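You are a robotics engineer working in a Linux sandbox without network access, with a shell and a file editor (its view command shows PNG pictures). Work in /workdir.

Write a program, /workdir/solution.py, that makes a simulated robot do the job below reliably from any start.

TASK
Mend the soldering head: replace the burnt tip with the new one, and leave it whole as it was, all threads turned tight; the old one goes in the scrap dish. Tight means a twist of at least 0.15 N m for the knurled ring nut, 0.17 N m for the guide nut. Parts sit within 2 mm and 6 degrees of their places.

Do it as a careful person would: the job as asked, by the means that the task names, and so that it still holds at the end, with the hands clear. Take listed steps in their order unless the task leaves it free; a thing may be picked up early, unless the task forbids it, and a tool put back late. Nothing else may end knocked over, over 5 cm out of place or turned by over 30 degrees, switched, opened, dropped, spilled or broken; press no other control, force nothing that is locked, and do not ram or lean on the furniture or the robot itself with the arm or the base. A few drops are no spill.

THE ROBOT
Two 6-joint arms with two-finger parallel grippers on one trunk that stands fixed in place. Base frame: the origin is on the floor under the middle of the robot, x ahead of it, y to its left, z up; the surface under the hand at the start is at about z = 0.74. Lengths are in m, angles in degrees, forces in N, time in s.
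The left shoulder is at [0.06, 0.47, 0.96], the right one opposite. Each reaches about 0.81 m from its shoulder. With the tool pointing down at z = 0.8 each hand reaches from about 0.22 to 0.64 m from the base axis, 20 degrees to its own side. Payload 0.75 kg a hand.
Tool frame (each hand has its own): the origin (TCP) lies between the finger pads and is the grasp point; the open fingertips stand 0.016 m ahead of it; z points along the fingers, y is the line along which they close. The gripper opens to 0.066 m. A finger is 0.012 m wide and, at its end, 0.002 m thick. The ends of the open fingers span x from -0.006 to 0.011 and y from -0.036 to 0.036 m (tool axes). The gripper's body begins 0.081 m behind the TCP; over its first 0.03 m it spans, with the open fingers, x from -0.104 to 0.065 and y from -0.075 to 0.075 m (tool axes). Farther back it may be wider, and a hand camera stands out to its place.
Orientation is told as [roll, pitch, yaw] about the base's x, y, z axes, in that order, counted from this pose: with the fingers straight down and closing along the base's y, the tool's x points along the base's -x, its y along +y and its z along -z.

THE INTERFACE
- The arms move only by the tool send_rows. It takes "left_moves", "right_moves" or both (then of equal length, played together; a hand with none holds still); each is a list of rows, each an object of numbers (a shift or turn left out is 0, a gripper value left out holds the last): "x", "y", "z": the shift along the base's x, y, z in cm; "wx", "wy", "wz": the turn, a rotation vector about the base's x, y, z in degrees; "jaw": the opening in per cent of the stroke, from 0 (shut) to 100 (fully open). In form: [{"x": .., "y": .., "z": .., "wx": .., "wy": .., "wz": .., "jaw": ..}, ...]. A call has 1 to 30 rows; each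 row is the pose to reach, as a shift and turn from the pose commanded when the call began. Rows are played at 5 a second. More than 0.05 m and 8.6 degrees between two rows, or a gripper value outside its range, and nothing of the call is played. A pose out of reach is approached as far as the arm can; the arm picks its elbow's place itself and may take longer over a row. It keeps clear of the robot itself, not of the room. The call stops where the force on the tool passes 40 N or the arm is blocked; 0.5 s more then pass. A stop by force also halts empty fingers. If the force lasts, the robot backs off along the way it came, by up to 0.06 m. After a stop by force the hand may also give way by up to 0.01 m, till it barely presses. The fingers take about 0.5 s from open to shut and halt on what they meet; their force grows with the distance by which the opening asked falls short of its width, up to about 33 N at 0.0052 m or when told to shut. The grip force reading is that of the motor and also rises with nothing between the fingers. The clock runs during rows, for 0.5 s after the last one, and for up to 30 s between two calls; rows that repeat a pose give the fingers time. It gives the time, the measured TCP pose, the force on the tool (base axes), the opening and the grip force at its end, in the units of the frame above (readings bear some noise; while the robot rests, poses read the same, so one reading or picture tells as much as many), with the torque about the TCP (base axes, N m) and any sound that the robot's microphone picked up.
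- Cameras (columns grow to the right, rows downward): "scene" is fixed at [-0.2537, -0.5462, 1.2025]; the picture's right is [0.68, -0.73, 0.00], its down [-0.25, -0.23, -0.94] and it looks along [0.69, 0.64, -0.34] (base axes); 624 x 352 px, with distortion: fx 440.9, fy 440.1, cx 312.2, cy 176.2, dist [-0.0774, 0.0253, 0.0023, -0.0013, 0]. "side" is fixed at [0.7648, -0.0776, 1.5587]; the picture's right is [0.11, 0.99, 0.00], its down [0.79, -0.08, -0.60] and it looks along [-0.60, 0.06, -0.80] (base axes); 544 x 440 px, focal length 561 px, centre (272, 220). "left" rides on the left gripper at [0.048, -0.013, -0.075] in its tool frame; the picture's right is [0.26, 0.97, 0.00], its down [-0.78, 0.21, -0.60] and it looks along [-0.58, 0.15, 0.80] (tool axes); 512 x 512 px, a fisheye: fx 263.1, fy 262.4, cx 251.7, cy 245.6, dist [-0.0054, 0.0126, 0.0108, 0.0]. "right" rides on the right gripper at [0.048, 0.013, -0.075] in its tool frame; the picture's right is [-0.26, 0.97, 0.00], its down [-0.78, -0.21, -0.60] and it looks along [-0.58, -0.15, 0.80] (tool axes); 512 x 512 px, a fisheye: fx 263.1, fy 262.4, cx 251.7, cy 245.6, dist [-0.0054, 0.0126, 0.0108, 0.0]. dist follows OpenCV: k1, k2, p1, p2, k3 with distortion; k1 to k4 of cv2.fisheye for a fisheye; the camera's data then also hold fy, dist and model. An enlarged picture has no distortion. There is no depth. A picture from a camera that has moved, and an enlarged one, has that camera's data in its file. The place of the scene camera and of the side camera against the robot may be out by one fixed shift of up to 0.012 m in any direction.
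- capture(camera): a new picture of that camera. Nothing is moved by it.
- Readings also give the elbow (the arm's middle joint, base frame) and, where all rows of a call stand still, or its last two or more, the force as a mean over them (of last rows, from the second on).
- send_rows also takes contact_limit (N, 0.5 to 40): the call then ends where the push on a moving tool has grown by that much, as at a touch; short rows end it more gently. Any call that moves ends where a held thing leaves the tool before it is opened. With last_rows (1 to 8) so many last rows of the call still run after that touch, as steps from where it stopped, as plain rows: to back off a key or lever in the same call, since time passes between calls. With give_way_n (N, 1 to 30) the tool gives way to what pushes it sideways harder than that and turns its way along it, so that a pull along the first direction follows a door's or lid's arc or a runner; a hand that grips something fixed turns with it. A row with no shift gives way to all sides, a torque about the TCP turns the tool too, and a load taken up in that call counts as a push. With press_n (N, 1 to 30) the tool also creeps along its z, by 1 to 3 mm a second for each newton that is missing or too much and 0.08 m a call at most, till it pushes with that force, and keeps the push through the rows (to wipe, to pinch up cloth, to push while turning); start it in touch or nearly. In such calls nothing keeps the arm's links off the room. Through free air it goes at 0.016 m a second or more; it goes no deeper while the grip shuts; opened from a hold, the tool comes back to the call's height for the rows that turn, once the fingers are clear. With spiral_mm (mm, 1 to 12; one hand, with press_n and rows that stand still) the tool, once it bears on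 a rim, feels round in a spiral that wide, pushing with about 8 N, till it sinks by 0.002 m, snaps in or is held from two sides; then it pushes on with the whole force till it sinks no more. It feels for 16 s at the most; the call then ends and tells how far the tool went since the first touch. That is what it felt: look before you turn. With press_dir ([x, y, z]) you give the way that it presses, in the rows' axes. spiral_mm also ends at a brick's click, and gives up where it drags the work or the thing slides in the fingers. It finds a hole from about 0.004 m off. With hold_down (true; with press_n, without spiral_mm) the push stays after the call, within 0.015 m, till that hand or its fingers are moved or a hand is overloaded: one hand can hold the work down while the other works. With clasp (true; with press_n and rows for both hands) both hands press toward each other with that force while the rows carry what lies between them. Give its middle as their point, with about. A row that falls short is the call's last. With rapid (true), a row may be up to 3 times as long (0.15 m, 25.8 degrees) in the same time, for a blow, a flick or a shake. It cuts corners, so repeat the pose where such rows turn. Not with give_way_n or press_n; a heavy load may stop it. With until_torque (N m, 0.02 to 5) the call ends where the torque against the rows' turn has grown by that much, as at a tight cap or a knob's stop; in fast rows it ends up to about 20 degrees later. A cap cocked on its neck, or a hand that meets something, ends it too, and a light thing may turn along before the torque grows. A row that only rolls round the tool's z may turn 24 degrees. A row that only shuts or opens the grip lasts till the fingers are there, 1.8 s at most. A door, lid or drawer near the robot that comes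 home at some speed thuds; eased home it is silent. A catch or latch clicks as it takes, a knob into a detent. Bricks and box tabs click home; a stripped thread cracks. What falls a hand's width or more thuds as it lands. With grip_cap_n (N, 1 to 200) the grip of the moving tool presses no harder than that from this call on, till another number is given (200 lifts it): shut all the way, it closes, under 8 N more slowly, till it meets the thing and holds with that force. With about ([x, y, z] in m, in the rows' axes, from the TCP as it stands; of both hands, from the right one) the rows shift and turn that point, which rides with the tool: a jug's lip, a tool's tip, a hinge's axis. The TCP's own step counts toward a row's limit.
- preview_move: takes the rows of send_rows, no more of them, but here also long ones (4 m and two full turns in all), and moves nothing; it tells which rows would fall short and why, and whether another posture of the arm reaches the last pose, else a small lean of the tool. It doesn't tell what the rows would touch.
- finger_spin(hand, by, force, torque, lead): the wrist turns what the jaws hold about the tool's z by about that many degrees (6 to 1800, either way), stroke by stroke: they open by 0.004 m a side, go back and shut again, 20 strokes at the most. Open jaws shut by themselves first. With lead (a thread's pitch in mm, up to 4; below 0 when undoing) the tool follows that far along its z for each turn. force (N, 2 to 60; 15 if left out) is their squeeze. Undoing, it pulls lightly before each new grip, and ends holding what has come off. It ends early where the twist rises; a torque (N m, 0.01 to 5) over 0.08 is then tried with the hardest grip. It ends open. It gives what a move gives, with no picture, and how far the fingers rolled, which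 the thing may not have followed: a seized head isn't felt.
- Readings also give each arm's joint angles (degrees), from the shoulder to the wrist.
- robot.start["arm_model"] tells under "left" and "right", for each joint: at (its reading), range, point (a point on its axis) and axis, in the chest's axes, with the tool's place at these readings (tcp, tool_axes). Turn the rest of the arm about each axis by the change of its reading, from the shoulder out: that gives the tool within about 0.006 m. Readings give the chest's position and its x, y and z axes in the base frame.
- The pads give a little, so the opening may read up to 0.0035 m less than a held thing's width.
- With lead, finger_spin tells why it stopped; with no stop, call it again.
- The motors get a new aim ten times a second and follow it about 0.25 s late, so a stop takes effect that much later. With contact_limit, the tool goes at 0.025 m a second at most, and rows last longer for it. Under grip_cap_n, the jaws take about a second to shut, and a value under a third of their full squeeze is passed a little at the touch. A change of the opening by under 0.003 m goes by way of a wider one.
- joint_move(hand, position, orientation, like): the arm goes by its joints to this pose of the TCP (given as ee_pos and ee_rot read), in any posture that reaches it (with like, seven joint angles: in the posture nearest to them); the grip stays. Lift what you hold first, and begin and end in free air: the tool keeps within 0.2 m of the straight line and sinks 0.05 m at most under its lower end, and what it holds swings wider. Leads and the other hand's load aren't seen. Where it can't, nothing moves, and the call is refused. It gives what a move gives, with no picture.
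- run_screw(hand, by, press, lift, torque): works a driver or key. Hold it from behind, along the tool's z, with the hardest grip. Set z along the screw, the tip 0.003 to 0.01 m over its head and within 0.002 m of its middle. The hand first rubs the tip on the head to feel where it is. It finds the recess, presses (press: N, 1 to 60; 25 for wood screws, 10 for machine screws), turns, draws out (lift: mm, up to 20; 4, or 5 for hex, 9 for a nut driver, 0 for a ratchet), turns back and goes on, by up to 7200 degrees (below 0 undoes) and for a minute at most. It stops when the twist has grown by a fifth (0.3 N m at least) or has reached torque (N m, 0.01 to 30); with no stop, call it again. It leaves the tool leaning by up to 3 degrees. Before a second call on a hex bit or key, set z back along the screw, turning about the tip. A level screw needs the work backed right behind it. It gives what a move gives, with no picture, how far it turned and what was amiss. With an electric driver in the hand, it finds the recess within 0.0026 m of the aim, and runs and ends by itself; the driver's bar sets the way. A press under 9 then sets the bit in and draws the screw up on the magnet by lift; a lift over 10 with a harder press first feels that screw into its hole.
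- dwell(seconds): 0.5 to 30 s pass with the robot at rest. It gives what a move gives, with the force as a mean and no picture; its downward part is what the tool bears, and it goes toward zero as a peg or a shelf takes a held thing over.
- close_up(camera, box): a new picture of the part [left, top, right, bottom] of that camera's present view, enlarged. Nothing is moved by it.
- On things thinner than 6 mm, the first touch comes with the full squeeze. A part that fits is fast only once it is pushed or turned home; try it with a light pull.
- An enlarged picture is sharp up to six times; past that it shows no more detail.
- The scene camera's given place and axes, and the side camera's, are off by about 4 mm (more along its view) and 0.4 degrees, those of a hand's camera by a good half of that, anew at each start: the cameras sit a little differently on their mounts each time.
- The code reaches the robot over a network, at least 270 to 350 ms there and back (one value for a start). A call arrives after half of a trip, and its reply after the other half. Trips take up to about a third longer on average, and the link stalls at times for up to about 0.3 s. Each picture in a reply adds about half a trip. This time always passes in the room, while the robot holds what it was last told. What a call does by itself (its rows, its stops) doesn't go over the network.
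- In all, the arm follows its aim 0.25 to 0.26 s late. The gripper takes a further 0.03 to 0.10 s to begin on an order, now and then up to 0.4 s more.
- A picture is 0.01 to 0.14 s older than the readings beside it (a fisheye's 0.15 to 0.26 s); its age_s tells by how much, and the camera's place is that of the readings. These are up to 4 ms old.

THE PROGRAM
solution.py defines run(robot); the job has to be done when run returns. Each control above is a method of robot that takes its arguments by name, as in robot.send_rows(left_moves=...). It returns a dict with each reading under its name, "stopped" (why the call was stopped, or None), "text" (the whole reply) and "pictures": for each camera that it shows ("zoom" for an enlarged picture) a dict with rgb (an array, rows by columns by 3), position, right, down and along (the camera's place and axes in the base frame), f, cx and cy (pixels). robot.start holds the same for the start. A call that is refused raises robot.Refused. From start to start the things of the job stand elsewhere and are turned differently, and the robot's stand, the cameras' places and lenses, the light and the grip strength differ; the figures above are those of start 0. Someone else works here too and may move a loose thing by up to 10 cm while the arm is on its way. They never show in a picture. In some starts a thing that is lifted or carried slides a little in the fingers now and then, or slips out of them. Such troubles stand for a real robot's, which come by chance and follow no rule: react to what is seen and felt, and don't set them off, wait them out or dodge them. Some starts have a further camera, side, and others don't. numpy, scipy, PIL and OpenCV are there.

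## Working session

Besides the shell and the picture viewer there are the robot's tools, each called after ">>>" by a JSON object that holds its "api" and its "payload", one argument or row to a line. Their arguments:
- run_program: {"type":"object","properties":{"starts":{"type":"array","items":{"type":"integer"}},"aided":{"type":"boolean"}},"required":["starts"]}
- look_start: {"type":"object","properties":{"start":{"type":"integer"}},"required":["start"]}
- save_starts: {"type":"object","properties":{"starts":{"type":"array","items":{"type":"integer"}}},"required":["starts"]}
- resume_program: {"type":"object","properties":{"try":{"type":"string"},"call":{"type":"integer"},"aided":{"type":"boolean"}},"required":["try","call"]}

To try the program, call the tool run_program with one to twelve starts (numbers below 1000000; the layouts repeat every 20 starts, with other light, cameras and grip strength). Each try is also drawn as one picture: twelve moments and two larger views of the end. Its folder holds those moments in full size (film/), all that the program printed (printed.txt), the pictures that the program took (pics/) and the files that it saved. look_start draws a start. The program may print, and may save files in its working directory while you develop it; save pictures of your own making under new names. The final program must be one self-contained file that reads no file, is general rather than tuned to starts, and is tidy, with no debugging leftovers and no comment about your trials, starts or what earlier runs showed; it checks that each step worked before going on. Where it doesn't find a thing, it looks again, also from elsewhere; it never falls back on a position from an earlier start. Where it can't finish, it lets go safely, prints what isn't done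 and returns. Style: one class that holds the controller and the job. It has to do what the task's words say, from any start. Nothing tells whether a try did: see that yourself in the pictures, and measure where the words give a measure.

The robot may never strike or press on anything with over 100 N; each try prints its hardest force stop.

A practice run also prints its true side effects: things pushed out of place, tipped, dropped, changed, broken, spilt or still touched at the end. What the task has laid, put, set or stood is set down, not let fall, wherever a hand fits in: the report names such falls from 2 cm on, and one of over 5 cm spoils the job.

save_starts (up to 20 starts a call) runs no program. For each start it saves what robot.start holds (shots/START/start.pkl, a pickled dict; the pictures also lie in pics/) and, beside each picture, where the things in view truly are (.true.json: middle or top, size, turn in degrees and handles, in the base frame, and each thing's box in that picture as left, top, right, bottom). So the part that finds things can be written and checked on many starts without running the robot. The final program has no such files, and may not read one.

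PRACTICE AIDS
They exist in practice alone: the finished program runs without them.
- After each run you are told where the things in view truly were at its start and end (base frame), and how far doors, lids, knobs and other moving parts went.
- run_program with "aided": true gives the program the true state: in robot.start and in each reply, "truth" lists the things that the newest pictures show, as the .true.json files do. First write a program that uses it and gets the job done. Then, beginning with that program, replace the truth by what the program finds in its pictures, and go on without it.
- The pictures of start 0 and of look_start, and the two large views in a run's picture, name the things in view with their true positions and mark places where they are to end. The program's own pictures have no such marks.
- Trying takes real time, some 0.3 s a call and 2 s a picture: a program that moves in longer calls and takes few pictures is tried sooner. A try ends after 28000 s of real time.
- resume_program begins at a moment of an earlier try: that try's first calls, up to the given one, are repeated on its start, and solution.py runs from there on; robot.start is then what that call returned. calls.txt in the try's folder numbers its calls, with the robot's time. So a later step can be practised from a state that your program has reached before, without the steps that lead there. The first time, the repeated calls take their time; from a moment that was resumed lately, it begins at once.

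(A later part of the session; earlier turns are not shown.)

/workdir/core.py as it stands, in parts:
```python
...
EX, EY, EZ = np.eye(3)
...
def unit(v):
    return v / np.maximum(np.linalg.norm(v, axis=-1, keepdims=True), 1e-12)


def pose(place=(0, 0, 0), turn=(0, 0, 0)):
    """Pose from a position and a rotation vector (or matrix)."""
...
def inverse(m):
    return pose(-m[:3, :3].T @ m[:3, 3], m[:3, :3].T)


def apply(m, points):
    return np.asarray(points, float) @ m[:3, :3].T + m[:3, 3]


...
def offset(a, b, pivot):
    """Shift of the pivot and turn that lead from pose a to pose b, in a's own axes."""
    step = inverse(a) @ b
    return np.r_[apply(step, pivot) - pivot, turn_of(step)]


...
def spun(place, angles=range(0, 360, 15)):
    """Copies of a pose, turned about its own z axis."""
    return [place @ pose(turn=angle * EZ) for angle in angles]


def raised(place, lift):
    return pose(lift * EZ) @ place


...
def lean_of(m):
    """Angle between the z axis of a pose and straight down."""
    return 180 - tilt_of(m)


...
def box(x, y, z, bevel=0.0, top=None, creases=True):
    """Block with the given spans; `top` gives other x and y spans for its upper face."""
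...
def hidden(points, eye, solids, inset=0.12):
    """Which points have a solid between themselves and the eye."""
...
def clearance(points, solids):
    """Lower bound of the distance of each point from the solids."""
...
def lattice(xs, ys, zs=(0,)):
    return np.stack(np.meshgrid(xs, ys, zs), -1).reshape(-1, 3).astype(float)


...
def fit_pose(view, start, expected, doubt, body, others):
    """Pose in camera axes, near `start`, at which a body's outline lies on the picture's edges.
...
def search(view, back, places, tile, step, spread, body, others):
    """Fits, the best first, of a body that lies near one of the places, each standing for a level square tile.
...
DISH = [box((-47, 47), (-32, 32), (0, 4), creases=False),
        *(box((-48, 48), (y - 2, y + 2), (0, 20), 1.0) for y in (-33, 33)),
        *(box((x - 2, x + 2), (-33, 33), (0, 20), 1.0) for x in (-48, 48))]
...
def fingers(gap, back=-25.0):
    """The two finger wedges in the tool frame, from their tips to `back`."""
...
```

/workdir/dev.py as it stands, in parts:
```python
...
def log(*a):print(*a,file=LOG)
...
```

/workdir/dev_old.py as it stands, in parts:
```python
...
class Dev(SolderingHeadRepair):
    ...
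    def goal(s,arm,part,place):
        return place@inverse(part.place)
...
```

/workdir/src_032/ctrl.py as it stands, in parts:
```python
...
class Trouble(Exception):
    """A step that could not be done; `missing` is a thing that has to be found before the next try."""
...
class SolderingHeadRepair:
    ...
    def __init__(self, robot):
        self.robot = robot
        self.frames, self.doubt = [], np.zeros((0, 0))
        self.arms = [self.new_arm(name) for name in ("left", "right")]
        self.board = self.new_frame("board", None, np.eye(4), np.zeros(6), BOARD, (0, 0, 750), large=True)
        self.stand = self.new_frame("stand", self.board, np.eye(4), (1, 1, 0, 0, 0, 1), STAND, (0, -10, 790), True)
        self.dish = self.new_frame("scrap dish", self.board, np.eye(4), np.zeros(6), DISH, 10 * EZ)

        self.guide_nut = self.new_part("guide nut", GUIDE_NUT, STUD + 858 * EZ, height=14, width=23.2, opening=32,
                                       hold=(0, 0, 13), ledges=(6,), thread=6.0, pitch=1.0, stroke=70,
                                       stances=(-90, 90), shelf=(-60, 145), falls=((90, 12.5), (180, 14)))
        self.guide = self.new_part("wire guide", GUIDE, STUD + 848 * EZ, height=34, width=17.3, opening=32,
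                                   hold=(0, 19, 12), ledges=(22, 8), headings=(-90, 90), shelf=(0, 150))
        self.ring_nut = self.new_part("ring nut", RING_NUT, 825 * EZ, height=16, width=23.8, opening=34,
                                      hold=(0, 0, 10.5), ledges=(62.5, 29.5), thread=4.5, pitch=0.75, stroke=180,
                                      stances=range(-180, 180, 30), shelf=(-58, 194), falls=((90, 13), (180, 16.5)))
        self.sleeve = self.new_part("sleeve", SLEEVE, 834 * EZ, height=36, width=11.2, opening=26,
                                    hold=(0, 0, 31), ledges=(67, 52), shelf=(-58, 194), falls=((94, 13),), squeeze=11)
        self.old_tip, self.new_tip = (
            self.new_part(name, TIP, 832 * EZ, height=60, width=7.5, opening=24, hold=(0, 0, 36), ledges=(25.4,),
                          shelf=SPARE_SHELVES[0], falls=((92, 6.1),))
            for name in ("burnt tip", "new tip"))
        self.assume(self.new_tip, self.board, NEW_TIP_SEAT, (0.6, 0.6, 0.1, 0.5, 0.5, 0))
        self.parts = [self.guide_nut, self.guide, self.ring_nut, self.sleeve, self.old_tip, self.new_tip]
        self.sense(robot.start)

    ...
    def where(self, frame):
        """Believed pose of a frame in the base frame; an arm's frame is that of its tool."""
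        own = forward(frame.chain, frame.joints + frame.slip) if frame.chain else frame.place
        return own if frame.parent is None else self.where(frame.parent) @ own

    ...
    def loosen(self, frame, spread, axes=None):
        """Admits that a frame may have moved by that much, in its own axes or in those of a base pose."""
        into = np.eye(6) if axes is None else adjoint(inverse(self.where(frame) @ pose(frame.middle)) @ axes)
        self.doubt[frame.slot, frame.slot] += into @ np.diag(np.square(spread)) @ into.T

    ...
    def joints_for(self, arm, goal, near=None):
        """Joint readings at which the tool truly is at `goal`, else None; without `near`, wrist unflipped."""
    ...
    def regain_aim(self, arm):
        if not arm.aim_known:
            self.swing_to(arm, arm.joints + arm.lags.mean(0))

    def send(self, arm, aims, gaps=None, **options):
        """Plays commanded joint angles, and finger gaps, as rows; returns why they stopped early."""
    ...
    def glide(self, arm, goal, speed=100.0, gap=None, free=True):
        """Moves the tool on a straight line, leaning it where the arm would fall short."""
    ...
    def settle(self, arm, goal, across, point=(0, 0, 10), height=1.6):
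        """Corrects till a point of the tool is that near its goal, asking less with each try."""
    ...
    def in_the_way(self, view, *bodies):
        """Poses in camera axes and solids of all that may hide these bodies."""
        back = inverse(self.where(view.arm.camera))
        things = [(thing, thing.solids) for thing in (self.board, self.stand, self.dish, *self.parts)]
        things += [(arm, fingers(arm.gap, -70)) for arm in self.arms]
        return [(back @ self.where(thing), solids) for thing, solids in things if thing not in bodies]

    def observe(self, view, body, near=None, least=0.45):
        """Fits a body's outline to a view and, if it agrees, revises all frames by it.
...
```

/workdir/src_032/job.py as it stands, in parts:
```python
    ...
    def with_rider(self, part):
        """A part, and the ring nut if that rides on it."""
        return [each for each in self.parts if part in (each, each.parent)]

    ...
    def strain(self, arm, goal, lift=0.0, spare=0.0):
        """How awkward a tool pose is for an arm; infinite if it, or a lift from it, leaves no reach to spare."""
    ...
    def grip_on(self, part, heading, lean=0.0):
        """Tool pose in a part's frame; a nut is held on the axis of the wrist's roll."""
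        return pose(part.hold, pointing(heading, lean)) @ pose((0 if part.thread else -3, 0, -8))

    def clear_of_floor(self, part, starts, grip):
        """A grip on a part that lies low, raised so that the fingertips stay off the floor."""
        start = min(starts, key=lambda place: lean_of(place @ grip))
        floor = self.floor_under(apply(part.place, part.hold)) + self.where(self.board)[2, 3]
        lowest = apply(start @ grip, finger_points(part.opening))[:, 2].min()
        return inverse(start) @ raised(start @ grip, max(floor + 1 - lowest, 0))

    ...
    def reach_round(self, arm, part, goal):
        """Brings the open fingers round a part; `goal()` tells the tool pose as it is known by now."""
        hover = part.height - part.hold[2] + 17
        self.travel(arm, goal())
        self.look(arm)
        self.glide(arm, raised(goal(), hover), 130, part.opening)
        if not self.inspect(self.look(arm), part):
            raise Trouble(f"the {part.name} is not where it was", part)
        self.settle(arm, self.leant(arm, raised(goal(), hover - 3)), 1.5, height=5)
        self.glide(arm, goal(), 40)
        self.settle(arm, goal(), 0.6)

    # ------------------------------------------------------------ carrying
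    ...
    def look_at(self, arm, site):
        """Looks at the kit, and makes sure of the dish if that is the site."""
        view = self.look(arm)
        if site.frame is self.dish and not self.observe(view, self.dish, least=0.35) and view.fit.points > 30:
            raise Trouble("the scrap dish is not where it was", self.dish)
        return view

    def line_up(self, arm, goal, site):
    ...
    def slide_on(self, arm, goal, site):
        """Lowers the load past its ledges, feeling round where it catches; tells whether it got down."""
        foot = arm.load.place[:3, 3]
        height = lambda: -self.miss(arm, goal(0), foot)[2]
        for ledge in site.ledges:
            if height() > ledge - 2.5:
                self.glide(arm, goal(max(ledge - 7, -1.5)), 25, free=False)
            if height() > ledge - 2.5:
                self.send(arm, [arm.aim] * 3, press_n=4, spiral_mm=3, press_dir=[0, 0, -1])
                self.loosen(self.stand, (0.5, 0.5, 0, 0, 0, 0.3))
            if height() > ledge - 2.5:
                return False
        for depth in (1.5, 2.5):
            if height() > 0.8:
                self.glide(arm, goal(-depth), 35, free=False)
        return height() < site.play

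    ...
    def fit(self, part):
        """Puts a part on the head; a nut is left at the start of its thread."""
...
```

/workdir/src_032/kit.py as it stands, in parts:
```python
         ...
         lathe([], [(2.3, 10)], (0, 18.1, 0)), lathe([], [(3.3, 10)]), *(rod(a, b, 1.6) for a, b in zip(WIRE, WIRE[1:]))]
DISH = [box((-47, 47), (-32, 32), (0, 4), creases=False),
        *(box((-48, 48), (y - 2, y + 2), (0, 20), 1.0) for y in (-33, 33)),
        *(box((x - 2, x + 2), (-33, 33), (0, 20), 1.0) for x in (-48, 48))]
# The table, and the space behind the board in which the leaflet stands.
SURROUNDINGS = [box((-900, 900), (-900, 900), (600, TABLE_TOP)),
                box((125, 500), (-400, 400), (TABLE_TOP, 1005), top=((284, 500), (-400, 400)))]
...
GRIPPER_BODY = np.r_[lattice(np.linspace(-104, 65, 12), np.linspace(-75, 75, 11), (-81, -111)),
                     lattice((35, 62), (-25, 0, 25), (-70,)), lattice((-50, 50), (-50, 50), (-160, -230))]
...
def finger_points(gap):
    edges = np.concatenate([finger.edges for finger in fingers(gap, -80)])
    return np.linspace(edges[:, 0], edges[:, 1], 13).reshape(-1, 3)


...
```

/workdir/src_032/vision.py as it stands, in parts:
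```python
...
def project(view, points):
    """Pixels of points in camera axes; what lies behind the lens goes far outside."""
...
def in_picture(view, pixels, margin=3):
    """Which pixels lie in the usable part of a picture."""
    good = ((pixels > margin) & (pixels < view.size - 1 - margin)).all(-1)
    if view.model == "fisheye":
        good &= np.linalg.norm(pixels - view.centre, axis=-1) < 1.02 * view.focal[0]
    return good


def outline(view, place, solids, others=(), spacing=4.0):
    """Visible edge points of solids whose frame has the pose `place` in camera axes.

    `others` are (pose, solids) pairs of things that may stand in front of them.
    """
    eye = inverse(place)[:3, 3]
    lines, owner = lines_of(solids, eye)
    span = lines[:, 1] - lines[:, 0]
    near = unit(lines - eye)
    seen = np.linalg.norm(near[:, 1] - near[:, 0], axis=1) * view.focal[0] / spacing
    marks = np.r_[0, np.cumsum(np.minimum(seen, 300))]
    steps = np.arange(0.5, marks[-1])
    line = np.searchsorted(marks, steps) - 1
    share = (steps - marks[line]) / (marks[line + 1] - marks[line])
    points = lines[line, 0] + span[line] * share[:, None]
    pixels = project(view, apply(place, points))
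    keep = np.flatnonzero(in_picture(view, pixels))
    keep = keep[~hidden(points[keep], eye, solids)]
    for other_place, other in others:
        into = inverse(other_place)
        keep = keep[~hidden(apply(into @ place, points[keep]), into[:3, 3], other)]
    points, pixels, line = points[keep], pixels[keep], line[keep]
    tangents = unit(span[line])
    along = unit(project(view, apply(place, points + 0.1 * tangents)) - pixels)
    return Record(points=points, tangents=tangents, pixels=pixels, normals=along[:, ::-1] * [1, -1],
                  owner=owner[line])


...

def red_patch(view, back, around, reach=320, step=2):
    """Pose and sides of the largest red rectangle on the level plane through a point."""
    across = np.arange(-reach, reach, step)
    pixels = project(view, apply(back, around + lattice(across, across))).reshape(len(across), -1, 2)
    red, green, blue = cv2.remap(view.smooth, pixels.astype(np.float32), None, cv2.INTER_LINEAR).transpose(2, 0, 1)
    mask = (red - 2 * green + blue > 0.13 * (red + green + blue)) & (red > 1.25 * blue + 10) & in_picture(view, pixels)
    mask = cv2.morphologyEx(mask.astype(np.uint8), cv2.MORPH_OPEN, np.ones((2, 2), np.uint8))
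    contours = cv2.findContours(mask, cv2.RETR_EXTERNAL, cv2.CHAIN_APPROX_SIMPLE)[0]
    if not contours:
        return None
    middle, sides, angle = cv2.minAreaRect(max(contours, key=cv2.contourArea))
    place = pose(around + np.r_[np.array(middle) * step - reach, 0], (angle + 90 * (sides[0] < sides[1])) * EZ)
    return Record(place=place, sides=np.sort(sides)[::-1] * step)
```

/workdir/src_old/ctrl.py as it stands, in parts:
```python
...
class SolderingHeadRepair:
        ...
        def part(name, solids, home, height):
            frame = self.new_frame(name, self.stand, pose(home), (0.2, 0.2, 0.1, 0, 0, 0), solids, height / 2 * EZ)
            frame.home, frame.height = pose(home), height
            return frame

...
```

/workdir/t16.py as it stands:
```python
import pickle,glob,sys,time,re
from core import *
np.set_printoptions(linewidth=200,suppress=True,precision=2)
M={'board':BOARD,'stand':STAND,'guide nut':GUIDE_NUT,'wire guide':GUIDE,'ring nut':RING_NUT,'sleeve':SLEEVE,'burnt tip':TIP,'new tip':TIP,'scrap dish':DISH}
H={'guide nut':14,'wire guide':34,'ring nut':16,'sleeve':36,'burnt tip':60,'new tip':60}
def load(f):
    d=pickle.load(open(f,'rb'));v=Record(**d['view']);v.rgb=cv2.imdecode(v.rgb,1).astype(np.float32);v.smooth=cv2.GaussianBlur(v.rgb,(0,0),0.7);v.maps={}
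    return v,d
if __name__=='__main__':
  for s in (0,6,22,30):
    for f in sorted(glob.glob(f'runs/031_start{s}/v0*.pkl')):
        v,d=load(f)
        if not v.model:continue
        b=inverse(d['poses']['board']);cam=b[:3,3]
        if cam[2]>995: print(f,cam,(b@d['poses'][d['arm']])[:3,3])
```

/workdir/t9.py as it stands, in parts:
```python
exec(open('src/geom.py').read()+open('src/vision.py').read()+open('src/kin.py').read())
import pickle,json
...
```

View /workdir/v/a.png

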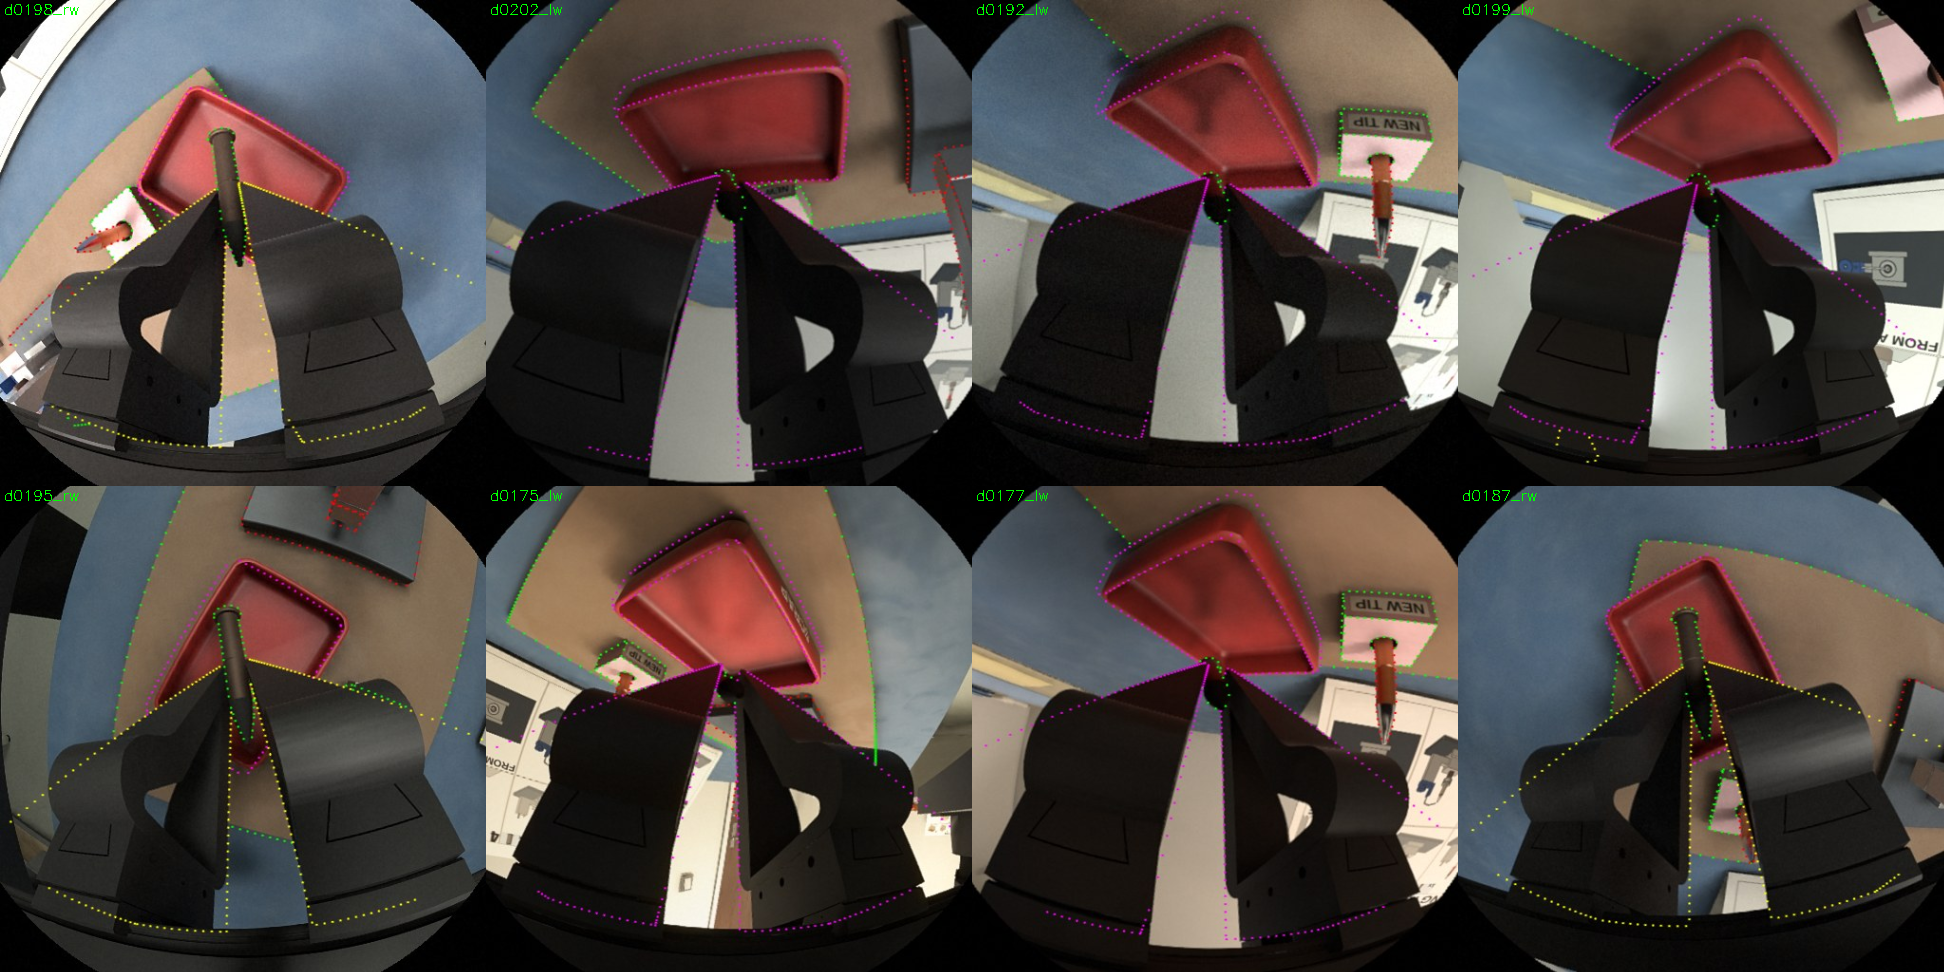

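```bash
cd /workdir && cat > t19.py <<'E'
from t16 import *
import os
views=[]
for s in (21,23,25,27,28,45,46,47,49,52,53,54):
    L=[l.split() for l in open(f'runs/032_start{s}/log.txt') if re.search('obs .w scrap',l)][:3]
    for l in L:
        n=int(l[0]);fs=glob.glob(f'runs/032_start{s}/v{n:04d}.pkl')
        if not fs or n<10:continue
        v,d=load(fs[0]);others=[(p,M[k]) for k,p in d['poses'].items() if k in M and k!='scrap dish']+[(d['poses'][a],fingers(g,-70)) for a,g in d['gaps'].items()]
        views.append((s,n,v,d['poses']['scrap dish'],others))
def model(a,b,h,ins,w,c,bev):
    return [box((-a+ins+1,a-ins-1),(-b+ins+1,b-ins-1),(0,4),creases=False),
      *(box((-a+c+ins/2,a-c-ins/2),(s*(b-ins)-w,s*(b-ins)+w),(0,h),bev,top=((-a+c,a-c),(s*b-w,s*b+w))) for s in(-1,1)),
      *(box((s*(a-ins)-w,s*(a-ins)+w),(-b+c+ins/2,b-c-ins/2),(0,h),bev,top=((s*a-w,s*a+w),(-b+c,b-c))) for s in(-1,1))]
def score(p,verbose=False,solids=None):
    body=Record(solids=solids or model(*p),middle=10*EZ);t=[]
    for s,n,v,pl,o in views:
        f=fit_pose(v,pl,pl,np.diag(np.square([2,2,2,2,2,2.])),body,o);t.append(f.agreement)
        if verbose:print(s,n,'%.2f %d'%(f.agreement,f.points),offset(pl,f.place,body.middle))
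    return np.mean(t)
print(score(0,False,DISH))
p=np.array([48,33,20,4,1.8,2,1.0]);st=np.array([.5,.5,.7,1,.3,2,.3]);best=score(p);print(best)
for r in range(4):
    for k in range(7):
        for sg in(1,-1):
            while 1:
                q=p.copy();q[k]+=sg*st[k]
                if q[6]>=q[4]-0.05 or q[6]<0.1 or not 0<=q[5]<=4:break
                x=score(q)
                if x<=best:break
                p,best=q,x
    print(p,best,flush=True);st*=0.7
score(p,True)
E
OMP_NUM_THREADS=1 timeout 560 python t19.py
```

```text
0.6347629253309388
0.49758883426805983
[48.5 33.  20.   1.   1.8  0.   1. ] 0.6529841913391515
[48.85 32.65 20.    1.    1.8   0.    1.  ] 0.6558052967549356
[48.61 32.41 20.    1.    1.8   0.    1.  ] 0.6606199218505283
[48.61 32.41 20.    1.    1.8   0.    1.  ] 0.6606199218505283
21 196 0.74 51 [ 2.84 -0.36  0.09  0.11 -0.04  0.93]
21 198 0.73 140 [ 0.81 -0.47  0.34  1.68 -1.63  0.66]
23 168 0.70 105 [-0.85  1.39 -2.82 -0.64 -1.39  0.23]
23 170 0.41 217 [-2.11  0.27 -2.04 -1.69 -2.7  -1.3 ]
25 200 0.72 85 [ 0.03 -1.8  -1.12 -0.1  -0.17  0.33]
25 202 0.35 261 [-0.12 -1.74 -0.52 -0.25 -0.21  0.67]
27 190 0.73 56 [ 0.62  1.26 -0.75 -0.33  0.11 -0.77]
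27 192 0.52 199 [ 1.87  0.65 -1.02 -1.19 -0.31 -0.91]
28 197 0.79 52 [ 0.26 -0.74 -0.04 -0.44 -0.13 -0.73]
28 199 0.51 251 [-1.11 -1.04 -0.59 -0.95 -0.19 -0.39]
45 193 0.73 41 [-0.67 -1.64 -1.16 -0.04  0.33  0.29]
45 195 0.70 140 [ 2.75 -1.87 -1.85 -0.14  0.8   0.05]
46 173 0.77 85 [-1.03 -0.23  0.14 -0.93  0.51 -0.12]
46 175 0.57 173 [ 1.78 -1.12 -1.32 -2.55 -0.75  0.07]
47 175 0.76 48 [ 0.16  0.97 -0.95 -0.02  0.41 -0.06]
47 177 0.58 193 [ 2.36 -0.68 -1.61 -1.08 -0.31  0.05]
49 185 0.74 50 [-0.2  -2.35 -1.55  0.84 -0.71 -1.44]
49 187 0.74 134 [-0.51 -1.11 -1.08  0.72 -1.19 -0.24]
52 189 0.70 41 [ 0.97 -0.32 -0.33  0.03 -0.17 -0.46]
52 191 0.66 135 [ 0.69 -0.71 -0.74  0.38 -0.79  0.06]
53 206 0.70 46 [ 3.08 -2.01 -1.74  0.55 -0.74 -0.62]
53 208 0.73 126 [ 1.25 -1.02 -0.78 -0.33 -1.01 -0.33]
54 176 0.69 117 [-0.62 -1.89 -1.49 -0.21 -0.43  0.03]
54 178 0.57 178 [-0.2  -0.31 -0.34 -1.97 -0.43  0.04]
```

```bash
cd /workdir && python - <<'E'
import re
def sub(path,a,b,cnt=1):
    s=open(path).read();assert a in s,(path,a);open(path,'w').write(s.replace(a,b,cnt))
J='src/job.py';V='src/vision.py';C='src/ctrl.py';K='src/kit.py'
sub(J,"""                self.send(arm, [arm.aim] * 3, press_n=4, spiral_mm=3, press_dir=[0, 0, -1])
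""","""                self.send(arm, [arm.aim] * 3, press_n=4, spiral_mm=3, press_dir=[0, 0, -1])
                self.regain_aim(arm)
""")
sub(V,"""def red_patch(view, back, around, reach=320, step=2):
    \"\"\"Pose and sides of the largest red rectangle on the level plane through a point.\"\"\"
    across = np.arange(-reach, reach, step)
    pixels = project(view, apply(back, around + lattice(across, across))).reshape(len(across), -1, 2)
    red, green, blue = cv2.remap(view.smooth, pixels.astype(np.float32), None, cv2.INTER_LINEAR).transpose(2, 0, 1)
    mask = (red - 2 * green + blue > 0.13 * (red + green + blue)) & (red > 1.25 * blue + 10) & in_picture(view, pixels)
""","""def looks_red(view, pixels):
    at = np.rint(np.clip(pixels, 0, view.size - 1)).astype(int)
    red, green, blue = np.moveaxis(view.smooth[at[..., 1], at[..., 0]], -1, 0)
    return (red - 2 * green + blue > 0.13 * (red + green + blue)) & (red > 1.25 * blue + 10) & in_picture(view, pixels)


def red_patch(view, back, around, reach=320, step=2):
    \"\"\"Pose and sides of the largest red rectangle on the level plane through a point.\"\"\"
    across = np.arange(-reach, reach, step)
    mask = looks_red(view, project(view, apply(back, around + lattice(across, across))).reshape(len(across), -1, 2))
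""")
sub(V,"""def outline(view, place""","""def in_sight(view, points, others):
    \"\"\"Indices of the points, in camera axes, that are in the picture and behind none of the (pose, solids) pairs.\"\"\"
    keep = np.flatnonzero(in_picture(view, project(view, points)))
    for place, solids in others:
        into = inverse(place)
        keep = keep[~hidden(apply(into, points[keep]), into[:3, 3], solids)]
    return keep


def outline(view, place""")
sub(V,"""    pixels = project(view, apply(place, points))
    keep = np.flatnonzero(in_picture(view, pixels))
    keep = keep[~hidden(points[keep], eye, solids)]
    for other_place, other in others:
        into = inverse(other_place)
        keep = keep[~hidden(apply(into @ place, points[keep]), into[:3, 3], other)]
    points, pixels, line = points[keep], pixels[keep], line[keep]
    tangents = unit(span[line])
""","""    keep = in_sight(view, apply(place, points), [(place, solids), *others])
    points, line = points[keep], line[keep]
    pixels, tangents = project(view, apply(place, points)), unit(span[line])
""")
sub(J,"""        if site.frame is self.dish and not self.observe(view, self.dish, least=0.35) and view.fit.points > 30:
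            raise Trouble("the scrap dish is not where it was", self.dish)
        return view
""","""        if site.frame is self.dish:
            self.loosen(self.dish, (2, 2, 0.5, 1, 1, 2))
            self.observe(view, self.dish)
            mouth = apply(inverse(self.where(arm.camera)) @ self.where(self.dish), DISH_MOUTH)
            red = looks_red(view, project(view, mouth[in_sight(view, mouth, self.in_the_way(view, self.dish))]))
            if (~red).sum() > 4 + 0.15 * len(red):
                raise Trouble("the scrap dish is not where it was", self.dish)
        return view
""")
sub(K,"""DISH = [box((-47, 47), (-32, 32), (0, 4), creases=False),
        *(box((-48, 48), (y - 2, y + 2), (0, 20), 1.0) for y in (-33, 33)),
        *(box((x - 2, x + 2), (-33, 33), (0, 20), 1.0) for x in (-48, 48))]
""","""DISH = [box((-46, 46), (-30, 30), (0, 4), creases=False),
        *(box((-48, 48), (y - 1.8, y + 1.8), (1, 19), 1.0) for y in (-32.5, 32.5)),
        *(box((x - 1.8, x + 1.8), (-32, 32), (1, 19), 1.0) for x in (-48.3, 48.3))]
DISH_MOUTH = lattice(np.linspace(-42, 42, 11), np.linspace(-26, 26, 7), (18,))
""")
sub(C,"height=60, width=7.5, opening=24,","height=60, width=7.5, opening=17,")
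sub(J,"""        self.glide(arm, raised(goal(), hover), 130, part.opening)
""","""        self.glide(arm, raised(goal(), hover), 130, max(part.opening, 25))
""")
sub(J,"""        self.glide(arm, goal(), 40)
        self.settle(arm, goal(), 0.6)
""","""        self.glide(arm, goal(), 40, part.opening)
        self.settle(arm, goal(), 0.6)
""")
E
python build.py full.py; cat > t20.py <<'E'
from t16 import *
for s in (21,23,25,27,28,45,46,47,49,52,53,54):
    L=[l.split() for l in open(f'runs/032_start{s}/log.txt') if re.search('obs .w scrap',l)][1:3]
    for l in L:
        n=int(l[0]);fs=glob.glob(f'runs/032_start{s}/v{n:04d}.pkl')
        if not fs or n<10:continue
        v,d=load(fs[0]);others=[(p,M[k]) for k,p in d['poses'].items() if k in M and k!='scrap dish']+[(d['poses'][a],fingers(g,-70)) for a,g in d['gaps'].items()]
        out=[]
        for sh in ((0,0,0),(15,0,0),(-15,0,0),(0,15,0),(0,-15,0),(25,0,0),(-25,0,0),(0,25,0),(0,-25,0)):
            m=apply(d['poses']['scrap dish']@pose(sh),DISH_MOUTH);r=looks_red(v,project(v,m[in_sight(v,m,others)]));out.append('%2d/%2d%s'%((~r).sum(),len(r),'*' if (~r).sum()>4+.15*len(r) else ' '))
        print(s,n,*out)
E
OMP_NUM_THREADS=1 python t20.py
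```

```text
21 196  1/43   4/41   6/43   0/26  11/60  10/42   9/43   1/16  22/71*
21 198  0/47   7/53   2/38   4/36  11/58  14/58*  6/33   9/32* 22/66*
23 168  0/77   1/68   7/77  10/76  11/77   3/59  15/77  20/75* 22/77*
23 170  0/60   7/73   2/49  12/65   9/58  14/77   5/44  23/69* 20/61*
25 200  0/72   5/69   7/73   0/54  11/77  10/66  14/75   2/41  22/77*
25 202  0/76   7/75   7/76  11/77   6/69  15/76  14/76  23/77* 11/61 
27 190  0/28   7/41   0/16   2/24   6/33  14/49*  0/ 7   4/21  13/37*
27 192  0/76   6/73   8/76  11/77  10/73  12/73  16/76* 22/77* 20/72*
28 197  0/30   0/18   7/42   0/16  11/45*  0/12  14/51*  0/10  22/56*
28 199  0/75   7/77   7/75  11/77  11/74  15/77  14/74  22/77* 21/73*
45 193  0/33   7/45   0/21   9/35   4/33  14/53*  1/13  18/37*  7/30 
45 195  1/42   7/51   1/27  12/51*  5/37  14/57*  2/22  33/56*  9/36 
46 173  0/68   7/75   0/56   7/62  12/73  14/77   0/48  14/58* 23/75*
46 175  3/71   5/64   9/73  11/75   8/65   9/60  16/77* 22/77* 16/62*
47 175  0/26   7/38   0/13   2/21   6/31  14/46*  0/ 6   3/18  13/35*
47 177  0/76   6/74   7/76  11/77  10/74  12/73  14/76  21/77* 20/72*
49 185  1/32   2/25   5/40  13/49*  6/25   4/22   7/41  23/60*  9/21*
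49 187  0/44   3/38   8/53  10/47   6/42   5/32  14/60* 21/53* 12/41*
52 189  1/37   2/29  10/50   6/38   2/31   4/20  17/57* 10/36*  7/29 
52 191  0/40   2/37   7/50   5/39  10/48   4/27  15/57* 10/40  21/51*
53 206  1/27   2/21   9/35  10/42   5/22   3/18  13/38* 21/54* 11/20*
53 208  0/42   2/33   7/51   9/47   5/36   4/30  21/58* 21/52* 10/36*
54 176  0/77   6/76   7/77   8/73  11/77  19/75* 14/77  24/68* 22/77*
54 178  0/68   7/72   5/64  12/77   5/59  14/74  11/63  26/77* 12/52*
```

```bash
cd /workdir && python - <<'E'
def sub(path,a,b,cnt=1):
    s=open(path).read();assert a in s,(path,a);open(path,'w').write(s.replace(a,b,cnt))
J='src/job.py';V='src/vision.py';C='src/ctrl.py';K='src/kit.py'
sub(J,"""            self.observe(view, self.dish)
            mouth =""","""            outlined = self.observe(view, self.dish)
            mouth =""")
sub(J,"(~red).sum() > 4 + 0.15 * len(red)","(~red).sum() > 5 + 0.15 * len(red) * outlined")
E
cat >> mockf.py <<'E'
    if res!='ok' and os.environ.get('WHY'):
        from collections import Counter
        C=Counter();starts=spun(s.where(part))
        for arm in s.arms:
            for lean in range(-180,180,10):
                g=s.clear_of_floor(part,starts,s.grip_on(part,0,lean))
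                for st in starts:
                    goal=st@g
                    if lean_of(goal)>66:continue
                    if s.strain(arm,goal,30,4)==math.inf:C['reach']+=1;continue
                    why=[]
                    for th,pl,so in [(t.name,s.where(t),t.solids) for t in (s.board,s.stand,s.dish,*s.parts) if t not in s.with_rider(part)]+[('room',s.where(s.board),SURROUNDINGS)]:
                        for nm,pts,be,bl in(('body',GRIPPER_BODY,12,6),('fing',finger_points(part.opening),3,0)):
                            if clearance(apply(inverse(pl),apply(raised(goal,be-bl),pts)),so).min()<be:why.append(nm+':'+th)
                    if s.joints_for(arm,goal) is None:why.append('joints')
                    C[' '.join(why)]+=1
        print('    ',C.most_common(7),'OK' ,C[''])
E
(WHY=1 OMP_NUM_THREADS=1 timeout 550 python mockf.py new_tip 1 1 14 > /tmp/a.txt 2>&1 &) ; sleep 5; WHY=1 OMP_NUM_THREADS=1 timeout 540 python mockf.py old_tip 1 2 14 > /tmp/b.txt 2>&1; sleep 10; cut -c1-330 /tmp/a.txt /tmp/b.txt
```

```text
L9 [  52. -150.] 119 floor 748 FAIL no arm can take the new tip 1s
     [('reach', 224), ('body:board fing:board body:stand fing:stand body:room joints', 25), ('fing:board body:stand fing:stand', 22), ('body:board fing:board body:stand fing:stand body:room', 18), ('fing:board body:stand', 14), ('body:board fing:board body:scrap dish fing:scrap dish body:burnt tip body:room joints', 11), ('body:
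L9 [  23. -147.] 48 floor 748 FAIL no arm can take the new tip 1s
     [('reach', 242), ('fing:board body:stand fing:stand', 31), ('body:board fing:board body:stand fing:stand body:room joints', 21), ('body:board fing:board body:scrap dish body:burnt tip body:room joints', 12), ('body:board fing:board body:stand fing:stand body:room', 11), ('fing:board body:room', 8), ('fing:board body:stand f
L7 [-43. -14.] 270 floor 762 FAIL no arm can take the new tip 2s
     [('reach', 176), ('body:stand fing:stand', 73), ('body:board fing:stand body:room joints', 26), ('fing:stand joints', 22), ('fing:stand', 20), ('body:board body:stand fing:stand body:room joints', 16), ('body:board body:stand fing:stand body:room', 14)] OK 0
L1 [-61. -21.] 221 floor 748 ok 0s l L65 t27 -> stand [0. 0.] tilt0 t65;
L15 [  24. -167.] 290 floor 748 FAIL no arm can take the new tip 1s
     [('reach', 229), ('fing:board fing:scrap dish', 23), ('fing:board body:stand fing:scrap dish', 12), ('body:board fing:board body:stand fing:scrap dish body:room joints', 11), ('fing:board', 11), ('body:board fing:board body:stand body:scrap dish fing:scrap dish fing:burnt tip body:room joints', 10), ('fing:board fing:scrap 
L19 [   5. -139.] 9 floor 748 FAIL no arm can take the new tip 1s
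     [('reach', 232), ('body:board fing:board body:stand fing:stand body:room joints', 17), ('fing:board body:stand fing:stand', 15), ('body:stand', 13), ('body:board fing:board body:scrap dish fing:scrap dish body:burnt tip body:room joints', 12), ('body:board fing:board body:stand fing:stand body:scrap dish body:room joints', 
L9 [  75. -154.] 64 floor 748 FAIL no arm can take the new tip 1s
     [('reach', 269), ('body:board fing:board body:stand fing:stand body:room joints', 14), ('fing:board body:stand fing:stand', 12), ('body:board fing:board body:scrap dish body:burnt tip body:room joints', 10), ('body:board fing:board body:stand body:scrap dish body:burnt tip body:room joints', 7), ('body:board fing:board body
L11 [-124.   -8.] 137 floor 740 FAIL no grip on the new tip serves 4s l L90 t2 -> board [ 89. 207.] tilt92 t2; l L90 t2 -> board [ 89. 207.] tilt92 t2; l L90 t2 -> board [ 89. 207.] tilt92 t2; l L90 t2 -> board [ 89. 207.] tilt92 t2; l L90 t2 -> board [ 89. 207.] tilt92 t2;
     [('reach', 243), ('fing:board body:room', 31), ('fing:board', 22), ('fing:board body:room joints', 13), ('joints', 7), ('fing:board joints', 6), ('fing:board body:room fing:room', 4)] OK 3
L0 [  68. -216.] 312 floor 748 FAIL no arm can take the new tip 2s
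     [('reach', 231), ('fing:board body:room fing:room', 22), ('fing:board fing:scrap dish body:room', 12), ('fing:board body:room', 9), ('fing:board fing:scrap dish joints', 9), ('fing:board fing:scrap dish body:room fing:room', 9), ('body:board fing:board body:stand fing:scrap dish body:room', 8)] OK 0
L6 [  87. -113.] 196 floor 748 FAIL no arm can take the new tip 1s
     [('reach', 241), ('body:board fing:board body:stand fing:stand body:room joints', 17), ('fing:board body:stand fing:stand', 15), ('fing:board body:stand', 11), ('body:stand fing:stand', 11), ('body:board fing:board body:scrap dish fing:scrap dish body:burnt tip body:room joints', 9), ('fing:board body:stand body:room', 6)] 
L17 [-83.  96.] 92 floor 748 FAIL no arm can take the new tip 2s
     [('reach', 183), ('fing:board body:room joints', 18), ('fing:board joints', 14), ('fing:board', 12), ('body:board fing:board body:stand fing:stand fing:guide nut body:room', 11), ('fing:board fing:guide nut', 11), ('fing:board fing:guide nut joints', 10)] OK 0
L6 [-69.  32.] 113 floor 748 ok 1s l L90 t2 -> board [ 75. 241.] tilt92 t2; l L60 t32 -> stand [0. 0.] tilt0 t60;
L14 [ 16. -64.] 145 floor 762 FAIL no arm can take the new tip 2s
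     [('reach', 205), ('body:stand fing:stand', 58), ('body:board body:stand fing:stand body:room joints', 18), ('body:stand fing:stand joints', 18), ('fing:stand', 12), ('body:board fing:stand body:scrap dish fing:scrap dish body:burnt tip body:room joints', 9), ('fing:stand joints', 9)] OK 0
L14 [-58. -50.] 141 floor 748 FAIL no grip on the new tip serves 5s l L75 t17 -> board [ 89. 207.] tilt92 t17; l L90 t2 -> board [ 89. 207.] tilt92 t2; l L90 t2 -> board [ 89. 207.] tilt92 t2; l L90 t2 -> board [ 89. 207.] tilt92 t2; l L90 t2 -> board [ 89. 207.] tilt92 t2;
     [('reach', 199), ('fing:board body:room', 43), ('fing:board', 22), ('fing:board body:room fing:room', 16), ('fing:board body:room joints', 11), ('fing:board body:room fing:room joints', 10), ('body:board fing:board body:stand body:room', 8)] OK 2
L16 [43. 15.] 237 floor 762 FAIL no arm can take the burnt tip 2s l L0 t0 -> board [ 60. 215.] tilt0 t0;
     [('reach', 183), ('body:stand fing:stand', 59), ('body:stand fing:stand joints', 18), ('body:board body:stand fing:stand body:scrap dish body:room joints', 18), ('fing:stand body:room', 15), ('body:board body:stand fing:stand body:room joints', 11), ('body:board fing:stand body:room joints', 10)] OK 0
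L5 [-95. -83.] 73 floor 748 FAIL no arm can take the burnt tip 2s l L0 t0 -> board [ 60. 215.] tilt0 t0;
     [('reach', 157), ('fing:board', 35), ('fing:board body:stand fing:stand', 28), ('fing:board body:room joints', 23), ('fing:board joints', 19), ('body:stand', 18), ('fing:board body:room', 16)] OK 0
L8 [ -0. -41.] 222 floor 762 ok 0s l L0 t0 -> board [ 60. 215.] tilt0 t0; r L55 t37 -> scrap [ 16. -16.] tilt60 t5;
L17 [  8. -46.] 188 floor 762 ok 0s l L0 t0 -> board [ 60. 215.] tilt0 t0; r L60 t32 -> scrap [22.  0.] tilt60 t0;
L12 [135.  18.] 277 floor 740 FAIL no arm can take the burnt tip 1s l L0 t0 -> board [ 60. 215.] tilt0 t0;
     [('reach', 306), ('body:board fing:board body:stand fing:stand body:room fing:room joints', 26), ('body:room fing:room', 14), ('body:board fing:board body:stand body:room fing:room joints', 12), ('body:board body:stand body:room fing:room joints', 6), ('body:stand fing:room', 6), ('body:board body:stand body:room fing:room'
L0 [92. 42.] 92 floor 748 FAIL no arm can take the burnt tip 2s l L0 t0 -> board [ 60. 215.] tilt0 t0;
     [('reach', 240), ('body:board fing:board body:stand fing:stand body:room joints', 16), ('fing:board body:stand', 10), ('fing:board body:room fing:room', 10), ('body:board fing:board body:stand fing:stand body:room', 9), ('fing:board body:room', 9), ('body:board fing:board body:wire guide body:sleeve body:room joints', 9)] O
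L1 [-49.  95.] 231 floor 748 ok 0s l L0 t0 -> board [ 60. 215.] tilt0 t0; r L60 t32 -> scrap [21.  6.] tilt60 t0;
L12 [-44. -11.] 266 floor 762 FAIL no arm can take the burnt tip 2s l L0 t0 -> board [ 60. 215.] tilt0 t0;
     [('reach', 174), ('body:stand fing:stand', 70), ('fing:stand', 28), ('fing:stand joints', 24), ('body:board body:stand fing:stand body:room joints', 15), ('body:board fing:stand body:scrap dish body:room joints', 15), ('fing:stand body:room joints', 11)] OK 0
L7 [ 41. -16.] 257 floor 762 FAIL no arm can take the burnt tip 2s l L0 t0 -> board [ 60. 215.] tilt0 t0;
     [('reach', 224), ('body:stand fing:stand', 50), ('body:board body:stand fing:stand body:room joints', 27), ('body:stand fing:stand joints', 20), ('body:board body:stand fing:stand body:room', 14), ('fing:stand body:room', 8), ('body:board body:stand fing:stand joints', 6)] OK 0
L19 [-112.   17.] 268 floor 740 FAIL no arm can take the burnt tip 3s l L0 t0 -> board [ 60. 215.] tilt0 t0;
     [('reach', 150), ('body:room fing:room joints', 22), ('fing:board fing:room joints', 21), ('fing:board', 16), ('body:board fing:board body:stand fing:stand body:room fing:room', 15), ('body:room fing:room', 15), ('fing:board body:stand fing:room', 14)] OK 0
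L12 [ 11. -62.] 169 floor 762 ok 0s l L0 t0 -> board [ 60. 215.] tilt0 t0; r L60 t32 -> scrap [-16.  16.] tilt60 t0;
L0 [  36. -125.] 232 floor 748 FAIL no arm can take the burnt tip 3s l L0 t0 -> board [ 60. 215.] tilt0 t0;
     [('reach', 186), ('fing:board body:stand', 26), ('body:board fing:board body:stand fing:stand body:room joints', 23), ('fing:board body:stand fing:stand', 17), ('body:board fing:board body:stand fing:stand body:room', 13), ('body:board fing:board body:room joints', 12), ('body:board fing:board body:scrap dish fing:scrap dis
L3 [-71. -20.] 116 floor 748 FAIL no arm can take the burnt tip 4s l L0 t0 -> board [ 60. 215.] tilt0 t0;
     [('reach', 192), ('body:board fing:board body:stand fing:stand body:room', 23), ('fing:board body:stand fing:stand', 17), ('fing:board', 15), ('fing:board body:room joints', 15), ('fing:board body:stand', 14), ('fing:board joints', 13)] OK 0
L4 [-14.  40.] 340 floor 762 FAIL no arm can take the burnt tip 2s l L0 t0 -> board [ 60. 215.] tilt0 t0;
     [('reach', 221), ('body:stand fing:stand', 53), ('fing:stand joints', 17), ('body:board body:stand fing:stand body:room joints', 17), ('body:board body:stand fing:stand body:room', 12), ('fing:stand', 8), ('fing:stand body:room', 8)] OK 0
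```

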